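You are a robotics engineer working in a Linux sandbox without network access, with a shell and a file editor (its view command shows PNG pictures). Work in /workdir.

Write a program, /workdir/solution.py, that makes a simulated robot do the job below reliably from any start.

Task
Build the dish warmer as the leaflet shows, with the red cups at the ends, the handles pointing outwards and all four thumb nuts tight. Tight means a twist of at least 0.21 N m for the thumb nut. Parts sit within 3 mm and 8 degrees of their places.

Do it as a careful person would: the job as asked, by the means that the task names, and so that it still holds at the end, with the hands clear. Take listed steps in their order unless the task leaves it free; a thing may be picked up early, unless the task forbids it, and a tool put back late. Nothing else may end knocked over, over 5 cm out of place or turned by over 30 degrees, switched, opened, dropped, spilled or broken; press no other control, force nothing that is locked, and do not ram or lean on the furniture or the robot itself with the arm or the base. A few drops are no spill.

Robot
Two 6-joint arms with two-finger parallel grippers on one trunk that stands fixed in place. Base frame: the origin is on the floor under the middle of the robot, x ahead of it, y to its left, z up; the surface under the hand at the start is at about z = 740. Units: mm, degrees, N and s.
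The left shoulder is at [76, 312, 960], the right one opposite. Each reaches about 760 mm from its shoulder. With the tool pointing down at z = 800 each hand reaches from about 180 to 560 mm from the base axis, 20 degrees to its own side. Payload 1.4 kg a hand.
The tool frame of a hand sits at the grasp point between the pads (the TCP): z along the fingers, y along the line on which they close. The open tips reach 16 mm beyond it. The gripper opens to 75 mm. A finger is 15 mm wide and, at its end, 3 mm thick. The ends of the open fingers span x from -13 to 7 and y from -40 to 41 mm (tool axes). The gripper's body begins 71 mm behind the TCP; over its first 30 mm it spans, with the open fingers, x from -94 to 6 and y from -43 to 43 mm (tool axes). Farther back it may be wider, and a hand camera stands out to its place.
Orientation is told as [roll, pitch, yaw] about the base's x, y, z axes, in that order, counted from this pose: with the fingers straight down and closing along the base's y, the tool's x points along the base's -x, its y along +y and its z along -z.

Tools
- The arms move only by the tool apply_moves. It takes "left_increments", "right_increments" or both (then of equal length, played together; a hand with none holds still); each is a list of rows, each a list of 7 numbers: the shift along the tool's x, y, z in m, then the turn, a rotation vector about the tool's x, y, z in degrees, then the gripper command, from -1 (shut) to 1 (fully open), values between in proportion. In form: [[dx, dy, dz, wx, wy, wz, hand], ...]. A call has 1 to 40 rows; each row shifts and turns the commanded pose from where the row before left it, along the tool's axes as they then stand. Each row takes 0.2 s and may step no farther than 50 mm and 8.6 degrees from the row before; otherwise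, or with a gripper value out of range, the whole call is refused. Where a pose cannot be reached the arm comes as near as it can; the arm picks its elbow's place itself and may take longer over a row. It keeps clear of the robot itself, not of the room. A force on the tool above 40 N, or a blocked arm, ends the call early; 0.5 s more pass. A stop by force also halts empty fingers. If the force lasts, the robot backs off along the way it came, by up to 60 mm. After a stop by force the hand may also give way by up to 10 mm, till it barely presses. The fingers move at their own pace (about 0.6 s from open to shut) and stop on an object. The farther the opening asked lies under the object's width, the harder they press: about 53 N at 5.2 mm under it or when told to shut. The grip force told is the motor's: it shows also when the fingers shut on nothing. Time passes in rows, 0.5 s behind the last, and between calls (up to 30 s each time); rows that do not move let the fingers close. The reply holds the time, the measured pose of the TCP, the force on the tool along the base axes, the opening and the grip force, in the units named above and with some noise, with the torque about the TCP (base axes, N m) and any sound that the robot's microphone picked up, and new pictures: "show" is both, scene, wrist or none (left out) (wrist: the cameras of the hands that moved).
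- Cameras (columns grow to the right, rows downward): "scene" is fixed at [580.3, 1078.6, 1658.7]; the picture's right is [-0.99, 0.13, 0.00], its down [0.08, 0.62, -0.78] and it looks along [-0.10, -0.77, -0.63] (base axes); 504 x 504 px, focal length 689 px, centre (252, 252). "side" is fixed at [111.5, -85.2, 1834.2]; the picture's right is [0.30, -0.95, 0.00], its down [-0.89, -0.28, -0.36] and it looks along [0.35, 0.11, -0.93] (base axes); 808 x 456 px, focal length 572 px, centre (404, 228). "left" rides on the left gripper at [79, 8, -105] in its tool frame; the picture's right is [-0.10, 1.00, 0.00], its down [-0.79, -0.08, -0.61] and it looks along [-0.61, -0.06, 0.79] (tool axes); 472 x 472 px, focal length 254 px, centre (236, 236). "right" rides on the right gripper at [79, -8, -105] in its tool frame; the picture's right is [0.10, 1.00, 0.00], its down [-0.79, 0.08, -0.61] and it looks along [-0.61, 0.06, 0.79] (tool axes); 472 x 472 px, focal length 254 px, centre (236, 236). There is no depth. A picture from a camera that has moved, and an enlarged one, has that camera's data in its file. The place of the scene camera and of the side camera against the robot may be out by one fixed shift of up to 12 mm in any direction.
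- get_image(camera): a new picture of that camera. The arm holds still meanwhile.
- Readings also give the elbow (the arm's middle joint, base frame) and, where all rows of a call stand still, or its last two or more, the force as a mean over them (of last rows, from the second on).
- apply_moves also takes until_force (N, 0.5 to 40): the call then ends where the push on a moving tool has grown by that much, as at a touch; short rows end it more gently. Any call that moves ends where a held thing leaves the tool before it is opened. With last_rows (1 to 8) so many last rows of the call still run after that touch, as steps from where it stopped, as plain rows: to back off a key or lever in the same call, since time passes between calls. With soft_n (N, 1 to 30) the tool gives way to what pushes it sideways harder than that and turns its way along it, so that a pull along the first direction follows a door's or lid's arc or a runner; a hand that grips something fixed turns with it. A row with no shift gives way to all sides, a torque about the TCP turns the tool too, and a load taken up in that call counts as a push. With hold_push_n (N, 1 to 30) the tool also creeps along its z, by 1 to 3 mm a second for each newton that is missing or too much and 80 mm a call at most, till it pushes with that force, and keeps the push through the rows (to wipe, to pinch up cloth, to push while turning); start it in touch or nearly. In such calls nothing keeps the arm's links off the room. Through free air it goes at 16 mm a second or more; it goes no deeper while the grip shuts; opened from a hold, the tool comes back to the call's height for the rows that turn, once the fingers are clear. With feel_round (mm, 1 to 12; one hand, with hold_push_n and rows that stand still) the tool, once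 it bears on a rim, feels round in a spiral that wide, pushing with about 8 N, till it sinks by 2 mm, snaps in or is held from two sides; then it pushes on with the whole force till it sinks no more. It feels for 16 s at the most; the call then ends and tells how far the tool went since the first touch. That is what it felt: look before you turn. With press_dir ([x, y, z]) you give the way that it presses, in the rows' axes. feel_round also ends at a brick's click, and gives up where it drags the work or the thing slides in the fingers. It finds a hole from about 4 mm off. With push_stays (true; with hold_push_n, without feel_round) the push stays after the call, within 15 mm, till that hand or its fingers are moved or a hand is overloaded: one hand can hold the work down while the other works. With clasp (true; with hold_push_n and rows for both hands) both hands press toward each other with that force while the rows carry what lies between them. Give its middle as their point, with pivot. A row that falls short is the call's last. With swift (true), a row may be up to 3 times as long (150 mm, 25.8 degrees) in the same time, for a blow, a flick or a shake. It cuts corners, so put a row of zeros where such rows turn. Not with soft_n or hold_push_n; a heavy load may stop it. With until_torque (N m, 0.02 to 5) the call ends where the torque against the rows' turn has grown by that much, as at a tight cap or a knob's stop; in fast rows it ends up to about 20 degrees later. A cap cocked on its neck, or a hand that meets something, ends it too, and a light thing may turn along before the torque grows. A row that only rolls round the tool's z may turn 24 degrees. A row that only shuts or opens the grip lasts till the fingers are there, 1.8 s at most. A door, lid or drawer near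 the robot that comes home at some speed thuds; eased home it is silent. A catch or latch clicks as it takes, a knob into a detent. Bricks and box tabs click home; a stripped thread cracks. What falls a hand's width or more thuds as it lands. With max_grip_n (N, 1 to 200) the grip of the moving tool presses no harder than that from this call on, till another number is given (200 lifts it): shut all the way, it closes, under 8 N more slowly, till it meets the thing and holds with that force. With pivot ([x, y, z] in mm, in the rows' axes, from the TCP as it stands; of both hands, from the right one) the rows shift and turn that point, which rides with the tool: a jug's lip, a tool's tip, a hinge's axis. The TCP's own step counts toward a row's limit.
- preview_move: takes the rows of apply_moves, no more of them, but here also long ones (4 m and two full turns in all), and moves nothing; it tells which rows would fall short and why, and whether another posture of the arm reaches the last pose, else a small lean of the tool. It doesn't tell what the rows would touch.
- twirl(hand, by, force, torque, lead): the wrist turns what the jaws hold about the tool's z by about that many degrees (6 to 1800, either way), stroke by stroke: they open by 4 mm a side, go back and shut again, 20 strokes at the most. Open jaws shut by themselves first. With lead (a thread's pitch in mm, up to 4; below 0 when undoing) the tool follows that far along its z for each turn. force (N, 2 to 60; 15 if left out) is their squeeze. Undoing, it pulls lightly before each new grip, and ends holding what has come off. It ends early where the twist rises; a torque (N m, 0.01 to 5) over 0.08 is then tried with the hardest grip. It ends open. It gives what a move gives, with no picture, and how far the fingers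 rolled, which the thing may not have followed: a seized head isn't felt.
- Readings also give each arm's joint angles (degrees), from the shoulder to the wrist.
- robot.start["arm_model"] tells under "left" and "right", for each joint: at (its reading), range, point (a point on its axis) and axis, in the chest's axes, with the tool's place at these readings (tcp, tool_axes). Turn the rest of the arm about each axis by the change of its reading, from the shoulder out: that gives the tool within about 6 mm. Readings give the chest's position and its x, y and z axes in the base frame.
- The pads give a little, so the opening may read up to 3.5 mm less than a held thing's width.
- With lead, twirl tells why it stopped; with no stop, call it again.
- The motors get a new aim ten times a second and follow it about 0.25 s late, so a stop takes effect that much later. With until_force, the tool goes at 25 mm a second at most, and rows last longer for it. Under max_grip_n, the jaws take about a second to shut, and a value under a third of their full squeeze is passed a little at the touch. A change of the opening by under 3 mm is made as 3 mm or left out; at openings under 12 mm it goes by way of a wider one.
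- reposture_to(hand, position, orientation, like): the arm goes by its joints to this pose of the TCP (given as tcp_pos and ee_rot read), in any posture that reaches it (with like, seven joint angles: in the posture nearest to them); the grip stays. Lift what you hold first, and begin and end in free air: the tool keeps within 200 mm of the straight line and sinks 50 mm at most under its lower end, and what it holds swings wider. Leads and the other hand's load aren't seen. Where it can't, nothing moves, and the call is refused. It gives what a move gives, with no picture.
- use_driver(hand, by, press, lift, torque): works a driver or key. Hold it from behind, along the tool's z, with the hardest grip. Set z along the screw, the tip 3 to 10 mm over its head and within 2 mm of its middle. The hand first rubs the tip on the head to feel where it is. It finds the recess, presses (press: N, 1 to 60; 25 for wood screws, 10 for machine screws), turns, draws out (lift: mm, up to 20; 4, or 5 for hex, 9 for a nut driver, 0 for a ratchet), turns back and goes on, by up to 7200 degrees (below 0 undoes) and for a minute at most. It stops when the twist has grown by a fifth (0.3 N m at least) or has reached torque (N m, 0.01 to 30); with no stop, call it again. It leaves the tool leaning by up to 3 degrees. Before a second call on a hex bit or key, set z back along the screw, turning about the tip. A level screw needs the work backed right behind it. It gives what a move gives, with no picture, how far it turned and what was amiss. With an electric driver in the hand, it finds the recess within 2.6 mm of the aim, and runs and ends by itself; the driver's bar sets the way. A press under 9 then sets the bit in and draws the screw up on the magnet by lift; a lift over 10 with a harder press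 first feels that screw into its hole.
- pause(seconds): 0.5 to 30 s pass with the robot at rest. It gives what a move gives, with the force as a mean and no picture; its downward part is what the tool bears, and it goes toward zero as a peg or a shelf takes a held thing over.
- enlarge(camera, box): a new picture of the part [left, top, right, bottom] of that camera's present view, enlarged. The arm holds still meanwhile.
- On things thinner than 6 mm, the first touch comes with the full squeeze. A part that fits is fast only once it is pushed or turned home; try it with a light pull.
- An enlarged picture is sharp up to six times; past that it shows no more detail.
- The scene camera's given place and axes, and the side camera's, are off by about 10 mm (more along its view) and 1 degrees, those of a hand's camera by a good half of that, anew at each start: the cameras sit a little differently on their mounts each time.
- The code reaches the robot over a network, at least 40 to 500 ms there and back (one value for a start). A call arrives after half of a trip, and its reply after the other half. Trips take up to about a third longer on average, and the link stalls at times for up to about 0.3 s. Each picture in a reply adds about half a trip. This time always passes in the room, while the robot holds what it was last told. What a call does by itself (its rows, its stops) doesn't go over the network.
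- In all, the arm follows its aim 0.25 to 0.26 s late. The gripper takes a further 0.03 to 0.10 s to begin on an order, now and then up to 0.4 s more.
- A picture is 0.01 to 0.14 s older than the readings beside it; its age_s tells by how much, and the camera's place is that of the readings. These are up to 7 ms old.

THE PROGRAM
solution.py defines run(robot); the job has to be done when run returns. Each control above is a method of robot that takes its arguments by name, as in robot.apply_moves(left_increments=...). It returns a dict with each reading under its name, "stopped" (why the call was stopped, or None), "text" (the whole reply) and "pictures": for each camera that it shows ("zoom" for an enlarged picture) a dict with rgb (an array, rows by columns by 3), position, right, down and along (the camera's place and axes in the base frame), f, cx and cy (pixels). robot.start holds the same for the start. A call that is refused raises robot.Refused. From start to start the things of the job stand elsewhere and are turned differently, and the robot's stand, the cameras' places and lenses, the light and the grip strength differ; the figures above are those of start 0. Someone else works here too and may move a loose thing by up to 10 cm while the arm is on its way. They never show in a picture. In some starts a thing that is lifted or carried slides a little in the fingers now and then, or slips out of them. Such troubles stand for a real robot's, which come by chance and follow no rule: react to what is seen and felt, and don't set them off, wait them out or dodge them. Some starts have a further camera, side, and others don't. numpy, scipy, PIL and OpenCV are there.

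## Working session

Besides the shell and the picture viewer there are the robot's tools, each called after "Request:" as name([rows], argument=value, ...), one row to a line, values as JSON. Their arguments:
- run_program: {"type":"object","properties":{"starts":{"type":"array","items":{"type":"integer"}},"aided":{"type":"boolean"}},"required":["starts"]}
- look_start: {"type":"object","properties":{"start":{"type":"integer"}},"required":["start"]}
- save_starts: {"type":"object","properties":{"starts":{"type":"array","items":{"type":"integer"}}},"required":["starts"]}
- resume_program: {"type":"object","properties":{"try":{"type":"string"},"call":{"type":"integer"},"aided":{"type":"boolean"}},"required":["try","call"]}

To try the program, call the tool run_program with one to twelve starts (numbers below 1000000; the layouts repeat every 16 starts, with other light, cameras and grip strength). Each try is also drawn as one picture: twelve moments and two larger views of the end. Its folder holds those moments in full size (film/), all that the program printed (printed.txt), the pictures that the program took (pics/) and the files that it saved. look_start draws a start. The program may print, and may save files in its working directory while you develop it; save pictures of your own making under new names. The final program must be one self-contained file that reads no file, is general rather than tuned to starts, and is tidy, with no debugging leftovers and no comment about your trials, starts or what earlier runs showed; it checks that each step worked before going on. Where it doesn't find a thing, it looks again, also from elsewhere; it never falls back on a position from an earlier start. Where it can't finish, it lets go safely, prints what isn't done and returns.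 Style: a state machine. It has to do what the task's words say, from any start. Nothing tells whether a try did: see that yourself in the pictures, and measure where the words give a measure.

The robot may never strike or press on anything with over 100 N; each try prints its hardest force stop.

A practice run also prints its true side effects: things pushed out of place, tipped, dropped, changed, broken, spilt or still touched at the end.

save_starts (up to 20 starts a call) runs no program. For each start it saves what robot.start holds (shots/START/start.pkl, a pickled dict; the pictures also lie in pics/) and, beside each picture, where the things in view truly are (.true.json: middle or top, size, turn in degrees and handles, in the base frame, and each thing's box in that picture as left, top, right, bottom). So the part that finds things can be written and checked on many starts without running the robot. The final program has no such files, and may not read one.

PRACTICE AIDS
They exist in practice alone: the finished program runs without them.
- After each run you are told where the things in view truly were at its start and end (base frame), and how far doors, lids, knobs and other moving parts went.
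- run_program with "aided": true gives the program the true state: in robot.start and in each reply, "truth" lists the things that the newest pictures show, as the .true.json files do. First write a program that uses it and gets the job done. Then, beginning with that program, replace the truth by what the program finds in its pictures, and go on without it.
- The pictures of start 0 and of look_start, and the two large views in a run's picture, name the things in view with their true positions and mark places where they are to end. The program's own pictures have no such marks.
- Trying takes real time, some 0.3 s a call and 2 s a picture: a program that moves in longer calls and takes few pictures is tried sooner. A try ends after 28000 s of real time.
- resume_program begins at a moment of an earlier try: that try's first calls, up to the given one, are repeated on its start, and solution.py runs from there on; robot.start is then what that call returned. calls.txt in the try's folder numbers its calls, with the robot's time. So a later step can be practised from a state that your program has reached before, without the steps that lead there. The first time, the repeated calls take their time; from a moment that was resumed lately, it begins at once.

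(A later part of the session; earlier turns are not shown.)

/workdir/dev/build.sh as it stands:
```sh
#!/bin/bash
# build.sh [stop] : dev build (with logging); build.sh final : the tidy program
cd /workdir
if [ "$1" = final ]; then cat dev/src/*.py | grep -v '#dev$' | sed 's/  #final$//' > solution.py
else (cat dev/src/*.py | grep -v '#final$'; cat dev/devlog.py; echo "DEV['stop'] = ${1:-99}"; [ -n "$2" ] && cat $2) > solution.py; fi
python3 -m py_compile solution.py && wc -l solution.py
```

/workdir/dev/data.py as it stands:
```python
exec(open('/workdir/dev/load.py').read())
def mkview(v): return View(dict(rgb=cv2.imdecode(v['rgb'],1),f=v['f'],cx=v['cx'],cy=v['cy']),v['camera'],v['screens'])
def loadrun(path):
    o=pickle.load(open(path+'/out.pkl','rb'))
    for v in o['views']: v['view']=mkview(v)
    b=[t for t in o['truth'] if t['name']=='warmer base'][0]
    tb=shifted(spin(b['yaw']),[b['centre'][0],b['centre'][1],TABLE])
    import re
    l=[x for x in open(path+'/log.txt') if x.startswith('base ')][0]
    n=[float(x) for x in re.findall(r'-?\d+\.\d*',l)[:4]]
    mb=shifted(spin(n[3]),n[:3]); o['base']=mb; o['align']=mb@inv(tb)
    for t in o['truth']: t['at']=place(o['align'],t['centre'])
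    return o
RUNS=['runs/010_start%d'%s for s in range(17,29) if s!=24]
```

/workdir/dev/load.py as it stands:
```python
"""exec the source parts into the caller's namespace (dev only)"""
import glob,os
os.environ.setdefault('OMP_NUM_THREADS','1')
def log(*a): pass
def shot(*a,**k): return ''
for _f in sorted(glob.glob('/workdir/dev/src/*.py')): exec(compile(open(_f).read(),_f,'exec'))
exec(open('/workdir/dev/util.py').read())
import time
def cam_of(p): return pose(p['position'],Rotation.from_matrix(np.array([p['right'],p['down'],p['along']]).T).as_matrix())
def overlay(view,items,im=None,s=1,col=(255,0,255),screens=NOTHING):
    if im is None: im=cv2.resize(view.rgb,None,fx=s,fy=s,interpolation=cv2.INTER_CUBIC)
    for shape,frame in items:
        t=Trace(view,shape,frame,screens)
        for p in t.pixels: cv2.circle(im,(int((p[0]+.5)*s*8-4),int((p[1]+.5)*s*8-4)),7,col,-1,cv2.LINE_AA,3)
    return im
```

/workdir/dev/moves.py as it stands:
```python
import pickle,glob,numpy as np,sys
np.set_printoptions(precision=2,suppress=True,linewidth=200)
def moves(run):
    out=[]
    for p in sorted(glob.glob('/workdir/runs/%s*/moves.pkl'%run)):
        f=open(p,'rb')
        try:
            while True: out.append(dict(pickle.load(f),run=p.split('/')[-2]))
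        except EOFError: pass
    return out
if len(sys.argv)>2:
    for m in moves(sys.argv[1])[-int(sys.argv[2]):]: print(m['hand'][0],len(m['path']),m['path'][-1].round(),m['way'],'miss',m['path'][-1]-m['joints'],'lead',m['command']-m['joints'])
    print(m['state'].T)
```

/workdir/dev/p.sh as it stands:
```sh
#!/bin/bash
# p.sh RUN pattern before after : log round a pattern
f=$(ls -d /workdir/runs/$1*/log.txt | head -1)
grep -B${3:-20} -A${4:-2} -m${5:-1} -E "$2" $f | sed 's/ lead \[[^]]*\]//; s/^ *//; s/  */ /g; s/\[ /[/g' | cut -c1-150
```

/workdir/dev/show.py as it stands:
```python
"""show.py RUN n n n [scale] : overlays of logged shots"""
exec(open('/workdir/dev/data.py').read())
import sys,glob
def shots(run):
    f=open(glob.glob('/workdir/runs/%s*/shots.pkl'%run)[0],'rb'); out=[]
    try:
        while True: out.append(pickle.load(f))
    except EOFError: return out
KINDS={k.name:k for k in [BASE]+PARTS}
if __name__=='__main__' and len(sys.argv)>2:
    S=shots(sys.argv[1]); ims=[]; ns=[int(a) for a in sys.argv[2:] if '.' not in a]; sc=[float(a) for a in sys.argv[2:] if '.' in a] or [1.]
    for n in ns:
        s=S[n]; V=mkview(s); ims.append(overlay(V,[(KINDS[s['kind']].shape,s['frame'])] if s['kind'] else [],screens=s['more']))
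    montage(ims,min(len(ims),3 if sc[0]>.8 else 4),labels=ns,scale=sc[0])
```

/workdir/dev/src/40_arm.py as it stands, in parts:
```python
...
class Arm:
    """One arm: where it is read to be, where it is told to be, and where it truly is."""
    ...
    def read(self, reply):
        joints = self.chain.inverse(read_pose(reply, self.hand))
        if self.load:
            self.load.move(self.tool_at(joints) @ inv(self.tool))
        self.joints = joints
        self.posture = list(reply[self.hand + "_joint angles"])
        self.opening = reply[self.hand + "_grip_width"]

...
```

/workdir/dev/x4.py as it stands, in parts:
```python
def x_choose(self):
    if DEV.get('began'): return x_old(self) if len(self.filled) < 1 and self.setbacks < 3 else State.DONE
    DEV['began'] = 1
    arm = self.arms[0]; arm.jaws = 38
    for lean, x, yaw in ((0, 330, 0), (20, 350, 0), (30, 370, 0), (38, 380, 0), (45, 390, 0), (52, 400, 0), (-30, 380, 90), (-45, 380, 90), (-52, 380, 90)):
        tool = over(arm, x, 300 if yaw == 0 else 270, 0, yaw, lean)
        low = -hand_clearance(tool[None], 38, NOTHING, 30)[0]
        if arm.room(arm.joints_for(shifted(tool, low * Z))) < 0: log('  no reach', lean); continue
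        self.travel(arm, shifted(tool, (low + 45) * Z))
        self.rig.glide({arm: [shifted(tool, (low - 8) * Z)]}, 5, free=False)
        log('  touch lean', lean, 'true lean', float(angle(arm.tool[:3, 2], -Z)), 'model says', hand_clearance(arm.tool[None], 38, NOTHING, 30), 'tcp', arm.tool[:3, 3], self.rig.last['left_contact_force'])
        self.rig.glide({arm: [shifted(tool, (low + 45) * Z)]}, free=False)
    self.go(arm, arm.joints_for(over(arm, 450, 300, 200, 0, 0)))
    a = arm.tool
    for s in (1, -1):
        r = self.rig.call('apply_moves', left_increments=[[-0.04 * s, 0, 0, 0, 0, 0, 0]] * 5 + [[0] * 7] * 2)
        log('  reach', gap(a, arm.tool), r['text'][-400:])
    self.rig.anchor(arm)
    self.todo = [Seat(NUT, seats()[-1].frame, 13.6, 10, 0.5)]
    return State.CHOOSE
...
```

```bash
cd /workdir; grep -A400 "touch lean 0" runs/025*/log.txt | grep -v "^    \(left\|right\|in hand\)\|^left_\|^right_\|^chest" | cut -c1-420
```

```text
  touch lean 0 true lean 0.21 model says [-0.94] tcp [329.32 301.56 755.18] [-2.4, 1.6, 10.9]
  touch lean 20 true lean 19.40 model says [-0.4] tcp [347.49 301.53 756.49] [-3.7, 1.2, 16.1]
    !! apply_moves stopped in row 13 (left hand): the force on the tool passed its limit at 40 N (the readings are from after the stop); the commanded pose is now the measured one | left joints allow a turn about the tool's z of: [120.0, -120.0] stops so far: 1, the hardest at 40 N stopped in row 13 (left hand): the force on the tool passed its limit at 40 N (the readings are from after the stop); the commanded pose 
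SETBACK stopped in row 13 (left hand): the force on the tool passed its limit at 40 N (the readings are from after the stop); the commanded pose is now the measured one
== RECOVER call 72 t 154.60 cpu 24.24
== CHOOSE call 77 t 161.90 cpu 24.26
== SHIFT call 77 t 161.90 cpu 24.26
  haul 0.24 [350.   0. 740.] 90.00 height 40.00
    track base sup 0.80 seen 0.32 [ 1.97 -0.35  1.42  0.14 -0.42 -0.17] #14
    track base sup 0.82 seen 0.46 [ 0.   -1.59 -0.81 -0.08  0.08  0.02] #15
    gripped [7.8, 7.8] 8
    weight (array([ 0.3 , -4.17, -4.45, -0.76, -1.03, -0.05]), array([ 0.  , -4.25, -2.45, -0.95, -0.64,  0.05])) (array([-0.3 , -5.55, -3.97,  1.96, -1.53,  0.18]), array([ 0.  , -3.09, -1.7 ,  0.46, -2.24, -0.07]))
    weight (array([ 0.31, -6.42, -3.71, -2.79, -1.69,  0.06]), array([ 0.  , -4.26, -2.47, -0.99, -0.64,  0.04])) (array([-0.56, -5.6 , -3.42,  1.68, -0.97,  0.25]), array([-0.  , -3.1 , -1.71,  0.44, -2.21, -0.06]))
    weight (array([ 0.3 , -1.26, -1.  ,  1.89,  2.67,  1.19]), array([ 0.  , -2.03, -1.57,  0.49,  2.14, -0.17])) (array([ 0.02, -1.51, -4.  ,  2.62,  1.57, -0.99]), array([ 0.  , -2.7 , -1.65,  0.49,  1.91,  0.  ]))
    weight (array([ 0.02, -0.57, -0.73, -0.48,  3.72,  0.66]), array([ 0.  , -2.03, -1.42,  0.47,  2.2 , -0.15])) (array([ 0.39, -1.02, -0.65, -0.08,  0.41, -0.3 ]), array([ 0.  , -2.75, -1.6 ,  0.42,  1.86, -0.02]))
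    track base sup 0.81 seen 0.29 [ 0.14  0.57 -1.33  0.11  0.53  1.21] #16
== CHOOSE call 96 t 204.30 cpu 24.78
  plan red cup left 0.02 direct [529. 298. 758.] lean 7/8 put [341. -89. 778.]
== PICK call 96 t 204.30 cpu 24.99
    track red cup sup 0.88 seen 1.00 [-5.07  0.23 -0.27 -0.31  0.47 -0.01] #17
    gripped [45.3] 47
    track red cup sup 0.82 seen 0.93 [-0.04  0.72 -0.12 -0.52 -0.21  0.01] #18
== FIT call 104 t 223.70 cpu 25.16
    track red cup sup 0.91 seen 0.93 [-0.06 -0.04 -0.04  0.1  -0.09 -0.  ] #19
    track base sup 0.82 seen 0.48 [ 1.27 -4.86  0.41 -0.44  0.18 -0.25] #20
    offset [ 5.28  2.94 22.35] tilt 1.66
    lowest 0
    track red cup sup 0.89 seen 0.94 [-0.04 -0.05  0.2  -0.14  0.05  0.  ] #21
    track base sup 0.53 seen 0.11 [ 1.97  1.96  0.44  0.12 -0.29  0.29] #22
    offset [0.76 2.38 8.57] tilt 0.50
    track red cup sup 0.90 seen 0.94 [-0.1  -0.04  0.21  0.01  0.18 -0.01] #23
    track base sup 0.60 seen 0.11 [-0.08  0.01 -0.16  0.09 -0.07  0.04] #24
    offset [-0.99 -0.13  2.11] tilt 0.31
    stuck [-1.41  0.37  3.43] trim [ 0.99 -0.26  0.  ]
    track red cup sup 0.89 seen 0.94 [-0.04 -0.02  0.12  0.01 -0.02  0.  ] #25
    track base sup 0.56 seen 0.11 [-0.22 -0.1   0.03  0.11 -0.03 -0.08] #26
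    offset [ 0.18  0.24 -0.67] tilt 0.24
== CHECK call 115 t 244.90 cpu 25.95
    track base sup 0.67 seen 0.18 [-0.67 -1.76  1.06  0.27 -0.11 -0.24] #27
    track red cup sup 0.93 seen 1.00 [-0.53 -0.01  0.25 -0.09  0.02  0.  ] #28
  checked red cup True [-0.53 -0.01  0.23 -0.09  0.02  0.  ]
== CHOOSE call 116 t 244.90 cpu 26.20
```

```bash
cd /workdir; dev/p.sh 025 "SETBACK" 12 4; python3 - <<'E'
import sys; sys.argv=['x']
exec(open('/workdir/dev/moves.py').read())
for m in moves('025'):
    if 64<=m['call']<=76: print(m['call'],len(m['path']),m['before'].round(),m['joints'].round(),m['command']-m['joints'])
E
ls runs/025_start21/film
```

```text
found handle 0.70 [669. -369. 753.] tilt 7 head -29
== CHOOSE call 64 t 114.00 cpu 24.17
left 6 free miss [-2.42 2.09 -4.34 -0.11 0.51 0.3 ] F [0.2, 2.0, 2.3] w 38.10
left 10 touch miss [-0.65 1.57 7.11 0.07 0.2 0.4 ] F [-2.4, 1.6, 10.9] w 38.10
touch lean 0 true lean 0.21 model says [-0.94] tcp [329.32 301.56 755.18] [-2.4, 1.6, 10.9]
left 4 touch miss [1.96 1.69 0.04 0.09 0.21 -0.1 ] F [-0.5, -0.1, -3.8] w 38.10
left 6 free miss [0.32 1.17 0.93 0.02 0.1 0.15] F [-4.9, 0.4, -0.1] w 38.10
left 11 touch miss [-2.49 1.54 7.66 0.13 0.6 0.08] F [-3.7, 1.2, 16.1] w 37.80
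touch lean 20 true lean 19.40 model says [-0.4] tcp [347.49 301.53 756.49] [-3.7, 1.2, 16.1]
left 4 touch miss [0.62 1.27 0.55 0.01 -0. 0.25] F [-1.1, -0.1, -3.0] w 38.10
left 4 free miss [0.95 1.02 -1.42 -0.03 0.3 0.11] F [-3.5, 0.6, 0.3] w 38.10
!! apply_moves stopped in row 13 (left hand): the force on the tool passed its limit at 40 N (the readings are from after the stop); the commanded pos
SETBACK stopped in row 13 (left hand): the force on the tool passed its limit at 40 N (the readings are from after the stop); the commanded pose is no
== RECOVER call 72 t 154.60 cpu 24.24
left 7 touch miss [0.29 -0.88 0.37 -0.08 0.1 -0.15] F [-1.0, 1.3, -3.7] w 45.90
== CHOOSE call 77 t 161.90 cpu 24.26
== SHIFT call 77 t 161.90 cpu 24.26
65 6 [-7.  6. 92. 87. 90. -7.] [ -1.  24. 122.  38.  89.  -1.] [ 0.69  0.51  0.17 -0.16 -0.73  0.89]
66 10 [ -1.  24. 122.  38.  89.  -1.] [ -1.  31. 123.  29.  89.  -1.] [ 0.62  2.2   0.73 -2.19 -0.07  0.66]
67 4 [ -1.  31. 123.  29.  89.  -1.] [ -1.  24. 120.  39.  89.  -1.] [ 0.56 -1.46 -0.71  0.54 -0.09 -0.53]
68 6 [ -1.  24. 120.  39.  89.  -1.] [ -1.  11. 137.  15.  89.  -1.] [ 0.54  1.04 -1.19 -0.93  0.01  0.82]
69 11 [ -1.  11. 137.  15.  89.  -1.] [ -1.  20. 140.   3.  90.  -1.] [ 0.63  2.91  0.78 -3.45 -0.06  0.13]
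70 4 [ -1.  20. 140.   3.  90.  -1.] [ -1.  11. 137.  14.  89.  -1.] [ 0.64 -0.96 -1.21  0.81 -0.01  0.77]
71 4 [ -1.  11. 137.  14.  89.  -1.] [ -1.  10. 143.   0.  89.  -1.] [ 0.61  0.46 -0.98 -0.82  0.08  0.02]
75 7 [ -0.  20. 146. -13.  89.  -1.] [ -0.   0. 142.  11.  89.  -1.] [ 0.08 -1.02 -1.05  0.73  0.09 -0.07]
00_0s.png
01_17s.png
02_30s.png
03_55s.png
04_72s.png
05_96s.png
06_107s.png
07_143s.png
08_160s.png
09_192s.png
10_215s.png
11_246s.png
```

```bash
cd /workdir; python3 - <<'E'
exec(open('/workdir/dev/load.py').read())
st=pickle.load(open(glob.glob('/workdir/shots/*/start.pkl')[0],'rb')); A=Arm('left',st); print(A.chain.limits.T, A.chain.points)
E
sed -i 's/for lean, x, yaw in .*/for lean, x, y, yaw in ((30, 400, -120, -45), (38, 420, -120, -45), (45, 420, -130, -45), (52, 420, -130, -45), (-30, 300, 330, 0), (-45, 260, 330, 0), (-52, 250, 330, 0)):/; s/tool = over(arm, x, 300 if yaw == 0 else 270, 0, yaw, lean)/tool = over(arm, x, y, 0, yaw, lean)/; s/shifted(tool, (low - 8) \* Z)/shifted(tool, (low - 3) * Z)/' dev/x4.py; dev/build.sh 20 dev/x4.py;  echo /workdir/runs/025_start21/state0064.pkl > dev/resume.txt
```

```text
[[-148.  -88.    2.  -88.    2. -118.]
 [ 173.  118.  175.   88.  178.  118.]] [[  60.   300.2  919.2]
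 [  75.5  312.9  960.1]
 [  86.9  322.4 1223.7]
 [ 278.1  479.9 1271.2]
 [ 309.3  505.7 1197.7]
 [ 279.   481.2 1161.9]]
2221 solution.py
```

Request:
resume_program(try="025_start21", call=64)

```text
start 21: the program ran to its end; ended at 523 s after 129 calls; force stops 0; side effects: none; picture: runs/026_start21/film.png
truly, at the start (base frame, mm): warmer base middle [452.0, 79.0, 792.0], turned -3.0 degrees; top grid middle [703.0, 0.0, 746.0], turned -90.0 degrees; candle cup middle [514.0, 370.0, 758.0], turned -90.0 degrees; tea light middle [586.0, 440.0, 756.0], turned -90.0 degrees; candle cup middle [514.0, 440.0, 758.0], turned -90.0 degrees; tea light middle [586.0, 370.0, 756.0], turned -90.0 degrees; candle cup middle [514.0, 230.0, 758.0], turned -90.0 degrees; tea light middle [586.0, 300.0, 756.0], turned -90.0 degrees; candle cup middle [514.0, 300.0, 758.0], turned -90.0 degrees; tea light middle [586.0, 230.0, 756.0], turned -90.0 degrees; china pillar middle [668.0, 519.0, 749.0], turned -6.0 degrees; china pillar middle [636.0, 382.0, 775.0], turned -51.0 degrees; china pillar middle [661.0, 322.0, 775.0], turned 100.0 degrees; china pillar middle [636.0, 183.0, 767.0], turned 160.0 degrees; wooden handle middle [594.0, -235.0, 756.0], turned -86.0 degrees; wooden handle middle [679.0, -368.0, 755.0], turned -28.0 degrees
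truly, at the end (base frame, mm): warmer base middle [346.0, 1.0, 792.0], turned 92.0 degrees; top grid middle [703.0, 0.0, 746.0], turned -90.0 degrees; candle cup middle [514.0, 370.0, 758.0], turned -90.0 degrees; tea light middle [586.0, 440.0, 756.0], turned -90.0 degrees; candle cup middle [514.0, 440.0, 758.0], turned -90.0 degrees; tea light middle [586.0, 370.0, 756.0], turned -90.0 degrees; candle cup middle [514.0, 230.0, 758.0], turned -90.0 degrees; tea light middle [586.0, 300.0, 756.0], turned -90.0 degrees; candle cup middle [514.0, 300.0, 758.0], turned -90.0 degrees; tea light middle [586.0, 230.0, 756.0], turned -90.0 degrees; china pillar middle [668.0, 519.0, 749.0], turned -6.0 degrees; china pillar middle [636.0, 382.0, 775.0], turned -51.0 degrees; china pillar middle [661.0, 322.0, 775.0], turned 100.0 degrees; china pillar middle [636.0, 183.0, 767.0], turned 160.0 degrees; wooden handle middle [594.0, -235.0, 756.0], turned -86.0 degrees; wooden handle middle [679.0, -368.0, 755.0], turned -28.0 degrees
```

```bash
cd /workdir; cat runs/026*/log.txt | grep -v "^    \(left\|right\|in hand\|weight\)\|^left_\|^right_\|^chest" | cut -c1-420
```

```text
== CHOOSE call 64 t 0 cpu 0.42
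  touch lean 30 true lean 29.92 model says [2.56] tcp [ 398.54 -120.8   759.1 ] [-2.3, 2.1, 5.8]
  touch lean 38 true lean 37.91 model says [2.79] tcp [ 418.85 -120.73  758.77] [-0.7, 2.1, 5.6]
  touch lean 45 true lean 45.31 model says [3.09] tcp [ 420.73 -130.63  758.27] [-0.6, 2.4, 7.3]
  touch lean 52 true lean 52.31 model says [-1.41] tcp [ 420.42 -129.96  762.91] [1.2, 0.1, 3.3]
  touch lean -30 true lean 30.17 model says [1.35] tcp [298.32 329.59 758.34] [-6.1, -1.0, 4.5]
  touch lean -45 true lean 45.48 model says [12.33] tcp [263.28 329.64 770.42] [-5.3, -2.7, 11.9]
  touch lean -52 true lean 52.88 model says [13.18] tcp [253.87 330.56 783.28] [-4.5, 0.6, 11.8]
  reach [42.7  -0.54 21.4  -0.04 -5.9   0.1 ] 6, 0.7, -10.1]
left joints allow a turn about the tool's z of: [120.0, -120.0]
  reach [-164.46    0.19    7.62   -0.06   -2.3     0.2 ]  [2.8, -0.8, 2.0]
left joints allow a turn about the tool's z of: [120.0, -120.0]
== CHOOSE call 89 t 181.70 cpu 0.58
== SHIFT call 89 t 181.70 cpu 0.58
  haul 0.24 [350.   0. 740.] 90.00 height 40.00
    track base sup 0.80 seen 0.36 [ 2.46 -1.11  1.44  0.1  -0.44 -0.31] #0
    track base sup 0.83 seen 0.48 [-0.28 -1.84 -1.12 -0.14  0.15  0.1 ] #1
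    gripped [7.8, 7.8] 8
    track base sup 0.80 seen 0.30 [ 0.34  1.38 -1.52  0.1   0.68  1.35] #2
== CHOOSE call 110 t 227.60 cpu 1.10
  plan thumb nut right 0.42 relay [ 496. -239.  755.] lean 38/38 put [388. 248. 760.]
== PICK call 110 t 227.60 cpu 1.53
    track thumb nut sup 0.79 seen 1.00 [ 8.2   3.08 -7.82 -0.12 -0.44  0.  ] #3
SETBACK the fingers do not get down round the thumb nut
== RECOVER call 118 t 245.60 cpu 1.65
== CHOOSE call 123 t 253.20 cpu 1.67
== SEARCH call 123 t 253.20 cpu 1.67
  searched thumb nut [(np.float64(0.72), array([ 494., -244.,  748.]), 2)]
  searched thumb nut [(np.float64(0.7), array([ 494., -240.,  753.]), 3)]
== CHOOSE call 127 t 264.70 cpu 2.09
  plan thumb nut right 0.31 relay [ 501. -300.  755.] lean 38/38 put [311. 249. 760.]
== PICK call 127 t 264.70 cpu 2.51
    track thumb nut sup 0.79 seen 1.00 [ 8.41  2.26 -7.41 -0.26 -0.67  0.01] #6
    gripped [26.0] 28
    track thumb nut sup 0.80 seen 0.81 [ 0.67  0.27  1.69 -0.35 -0.82  0.01] #7
== SET_DOWN call 137 t 283.80 cpu 2.70
    track thumb nut sup 0.83 seen 0.80 [ 0.04  0.06 -0.   -0.1  -0.11  0.  ] #8
== CHOOSE call 143 t 297.00 cpu 2.83
  plan thumb nut left 0.04 direct [313. 255. 747.] lean 0/0 put [392. 147. 861.]
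== PICK call 143 t 297.00 cpu 3.24
    track thumb nut sup 0.85 seen 1.00 [ -1.97  -8.49 -10.29  -0.02   1.    -0.02] #9
SETBACK the fingers do not get down round the thumb nut
== RECOVER call 151 t 316.20 cpu 3.36
== CHOOSE call 156 t 323.60 cpu 3.38
== SEARCH call 156 t 323.60 cpu 3.38
  searched thumb nut [(np.float64(0.69), array([308., 246., 747.]), 6)]
  searched thumb nut [(np.float64(0.69), array([310., 246., 747.]), 5)]
== CHOOSE call 160 t 335.90 cpu 3.78
  plan thumb nut left 0.05 direct [310. 246. 747.] lean 0/0 put [392. 147. 861.]
== PICK call 160 t 335.90 cpu 4.13
    track thumb nut sup 0.70 seen 1.00 [ 1.2  -4.45 -9.98  0.15  1.41  0.  ] #12
    gripped [26.7] 28
    track thumb nut sup 0.78 seen 0.76 [ 0.88 -1.08  0.21 -0.94  0.31  0.01] #13
== FIT call 170 t 354.60 cpu 4.54
    track thumb nut sup 0.94 seen 0.76 [ 0.08  0.13 -0.04  0.25 -0.2   0.01] #14
    track base sup 0.76 seen 0.51 [ 0.86 -2.54  0.5  -0.22 -0.13 -0.39] #15
    offset [ 1.04  5.41 33.09] tilt 1.57
    lowest 10
    track thumb nut sup 0.88 seen 0.76 [0.11 0.18 0.41 0.06 0.11 0.  ] #16
    track base sup 0.76 seen 0.42 [ 0.93  0.44 -0.98  0.13 -0.34 -0.08] #17
    offset [ 0.1  -0.33 22.27] tilt 0.43
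    track thumb nut sup 0.86 seen 0.76 [ 0.1   0.07  0.13  0.07 -0.34  0.01] #18
    track base sup 0.76 seen 0.35 [ 0.4  -0.   -0.24 -0.01 -0.06  0.12] #19
    offset [-0.45 -0.44  6.6 ] tilt 0.22
== TIGHTEN call 176 t 364.60 cpu 5.05
    !! twirl the grip shut on nothing | heard: thud fingers rolled: 0.0 strokes: 0 stopped: the grip shut on nothing
    !! sound heard thud
  twirled [  0.88   1.16  -6.06   1.04   1.31 -24.1 ] [  30.9    24.98  103.8    53.94   90.24 -103.5 ] #21 time: 384.7
heard: thud
fingers rolled: 0.0
strokes: 0
stopped: the grip shut on nothing ['stopped', 'text', 'time', 'left_tcp_pos', 'left_ee_rot', 'left_contact_force', 'left_mean force', 'left_wrist_torque', 'left_grip_width', 'left_grip_force', 'left_joint angles', 'left_elbow', 'right_tcp_pos', 'right_ee_rot', 'right_contact_force', 'right_mean force', 'right_wrist_torque', 'right_grip_width', 'right_grip_force', 'right_joint angles', 'right_elbow', 'chest position',
    !! twirl the arm has no room for the strokes | fingers rolled: 3.0 strokes: 3 stopped: the arm has no room for the strokes
  twirled [ -2.51  -3.74  -9.73   0.13   0.62 -13.62] [  31.03   24.22  107.3    51.55   90.11 -116.99] #22 time: 406.9
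fingers rolled: 3.0
strokes: 3
stopped: the arm has no room for the strokes ['stopped', 'text', 'time', 'left_tcp_pos', 'left_ee_rot', 'left_contact_force', 'left_wrist_torque', 'left_grip_width', 'left_grip_force', 'left_joint angles', 'left_elbow', 'right_tcp_pos', 'right_ee_rot', 'right_contact_force', 'right_wrist_torque', 'right_grip_width', 'right_grip_force', 'right_joint angles', 'right_elbow', 'chest position', 'chest axes', 'fingers roll
    !! twirl the arm has no room for the strokes | fingers rolled: 3.0 strokes: 3 stopped: the arm has no room for the strokes
  twirled [ 0.42  0.2  -3.61  0.17  0.1   0.  ] [  31.01   24.78  107.4    51.07   90.2  -117.01] #23 time: 429.1
fingers rolled: 3.0
strokes: 3
stopped: the arm has no room for the strokes ['stopped', 'text', 'time', 'left_tcp_pos', 'left_ee_rot', 'left_contact_force', 'left_wrist_torque', 'left_grip_width', 'left_grip_force', 'left_joint angles', 'left_elbow', 'right_tcp_pos', 'right_ee_rot', 'right_contact_force', 'right_wrist_torque', 'right_grip_width', 'right_grip_force', 'right_joint angles', 'right_elbow', 'chest position', 'chest axes', 'fingers roll
    !! twirl None | fingers rolled: 3.0 strokes: 3
  twirled [ -1.79  -0.14 -18.01  -1.01  -0.26   0.19] [  30.86   25.89  110.4    46.22   89.48 -116.97] #24 time: 504.0
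fingers rolled: 3.0
strokes: 3 ['stopped', 'text', 'time', 'left_tcp_pos', 'left_ee_rot', 'left_contact_force', 'left_mean force', 'left_wrist_torque', 'left_grip_width', 'left_grip_force', 'left_joint angles', 'left_elbow', 'right_tcp_pos', 'right_ee_rot', 'right_contact_force', 'right_mean force', 'right_wrist_torque', 'right_grip_width', 'right_grip_force', 'right_joint angles', 'right_elbow', 'chest position', 'chest axes', 'fingers
#25
#26
```

```bash
cd /workdir; python3 dev/show.py 026 3 7 9 13 17 19 20 21 22 24 25 26 .75; dev/p.sh 026 "== TIGHTEN" 12 0
```

```text
offset [1.04 5.41 33.09] tilt 1.57
lowest 10
left 2 free miss [0.8 0.46 0.88 -0.35 -0.06 0.13] F [2.2, 1.6, 2.1] w 26.70
track thumb nut sup 0.88 seen 0.76 [0.11 0.18 0.41 0.06 0.11 0. ] #16
in hand [-2.3 -0.64 16.44] [0.01 0.01 -1. ]
track base sup 0.76 seen 0.42 [0.93 0.44 -0.98 0.13 -0.34 -0.08] #17
offset [0.1 -0.33 22.27] tilt 0.43
left 8 touch miss [0.38 -0.28 1.7 -0.09 -0.13 -0.09] F [0.5, 0.5, 3.9] w 26.70
track thumb nut sup 0.86 seen 0.76 [0.1 0.07 0.13 0.07 -0.34 0.01] #18
in hand [-2.27 -0.61 16.42] [0.01 0.01 -1. ]
track base sup 0.76 seen 0.35 [0.4 -0. -0.24 -0.01 -0.06 0.12] #19
offset [-0.45 -0.44 6.6 ] tilt 0.22
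== TIGHTEN call 176 t 364.60 cpu 5.05
```

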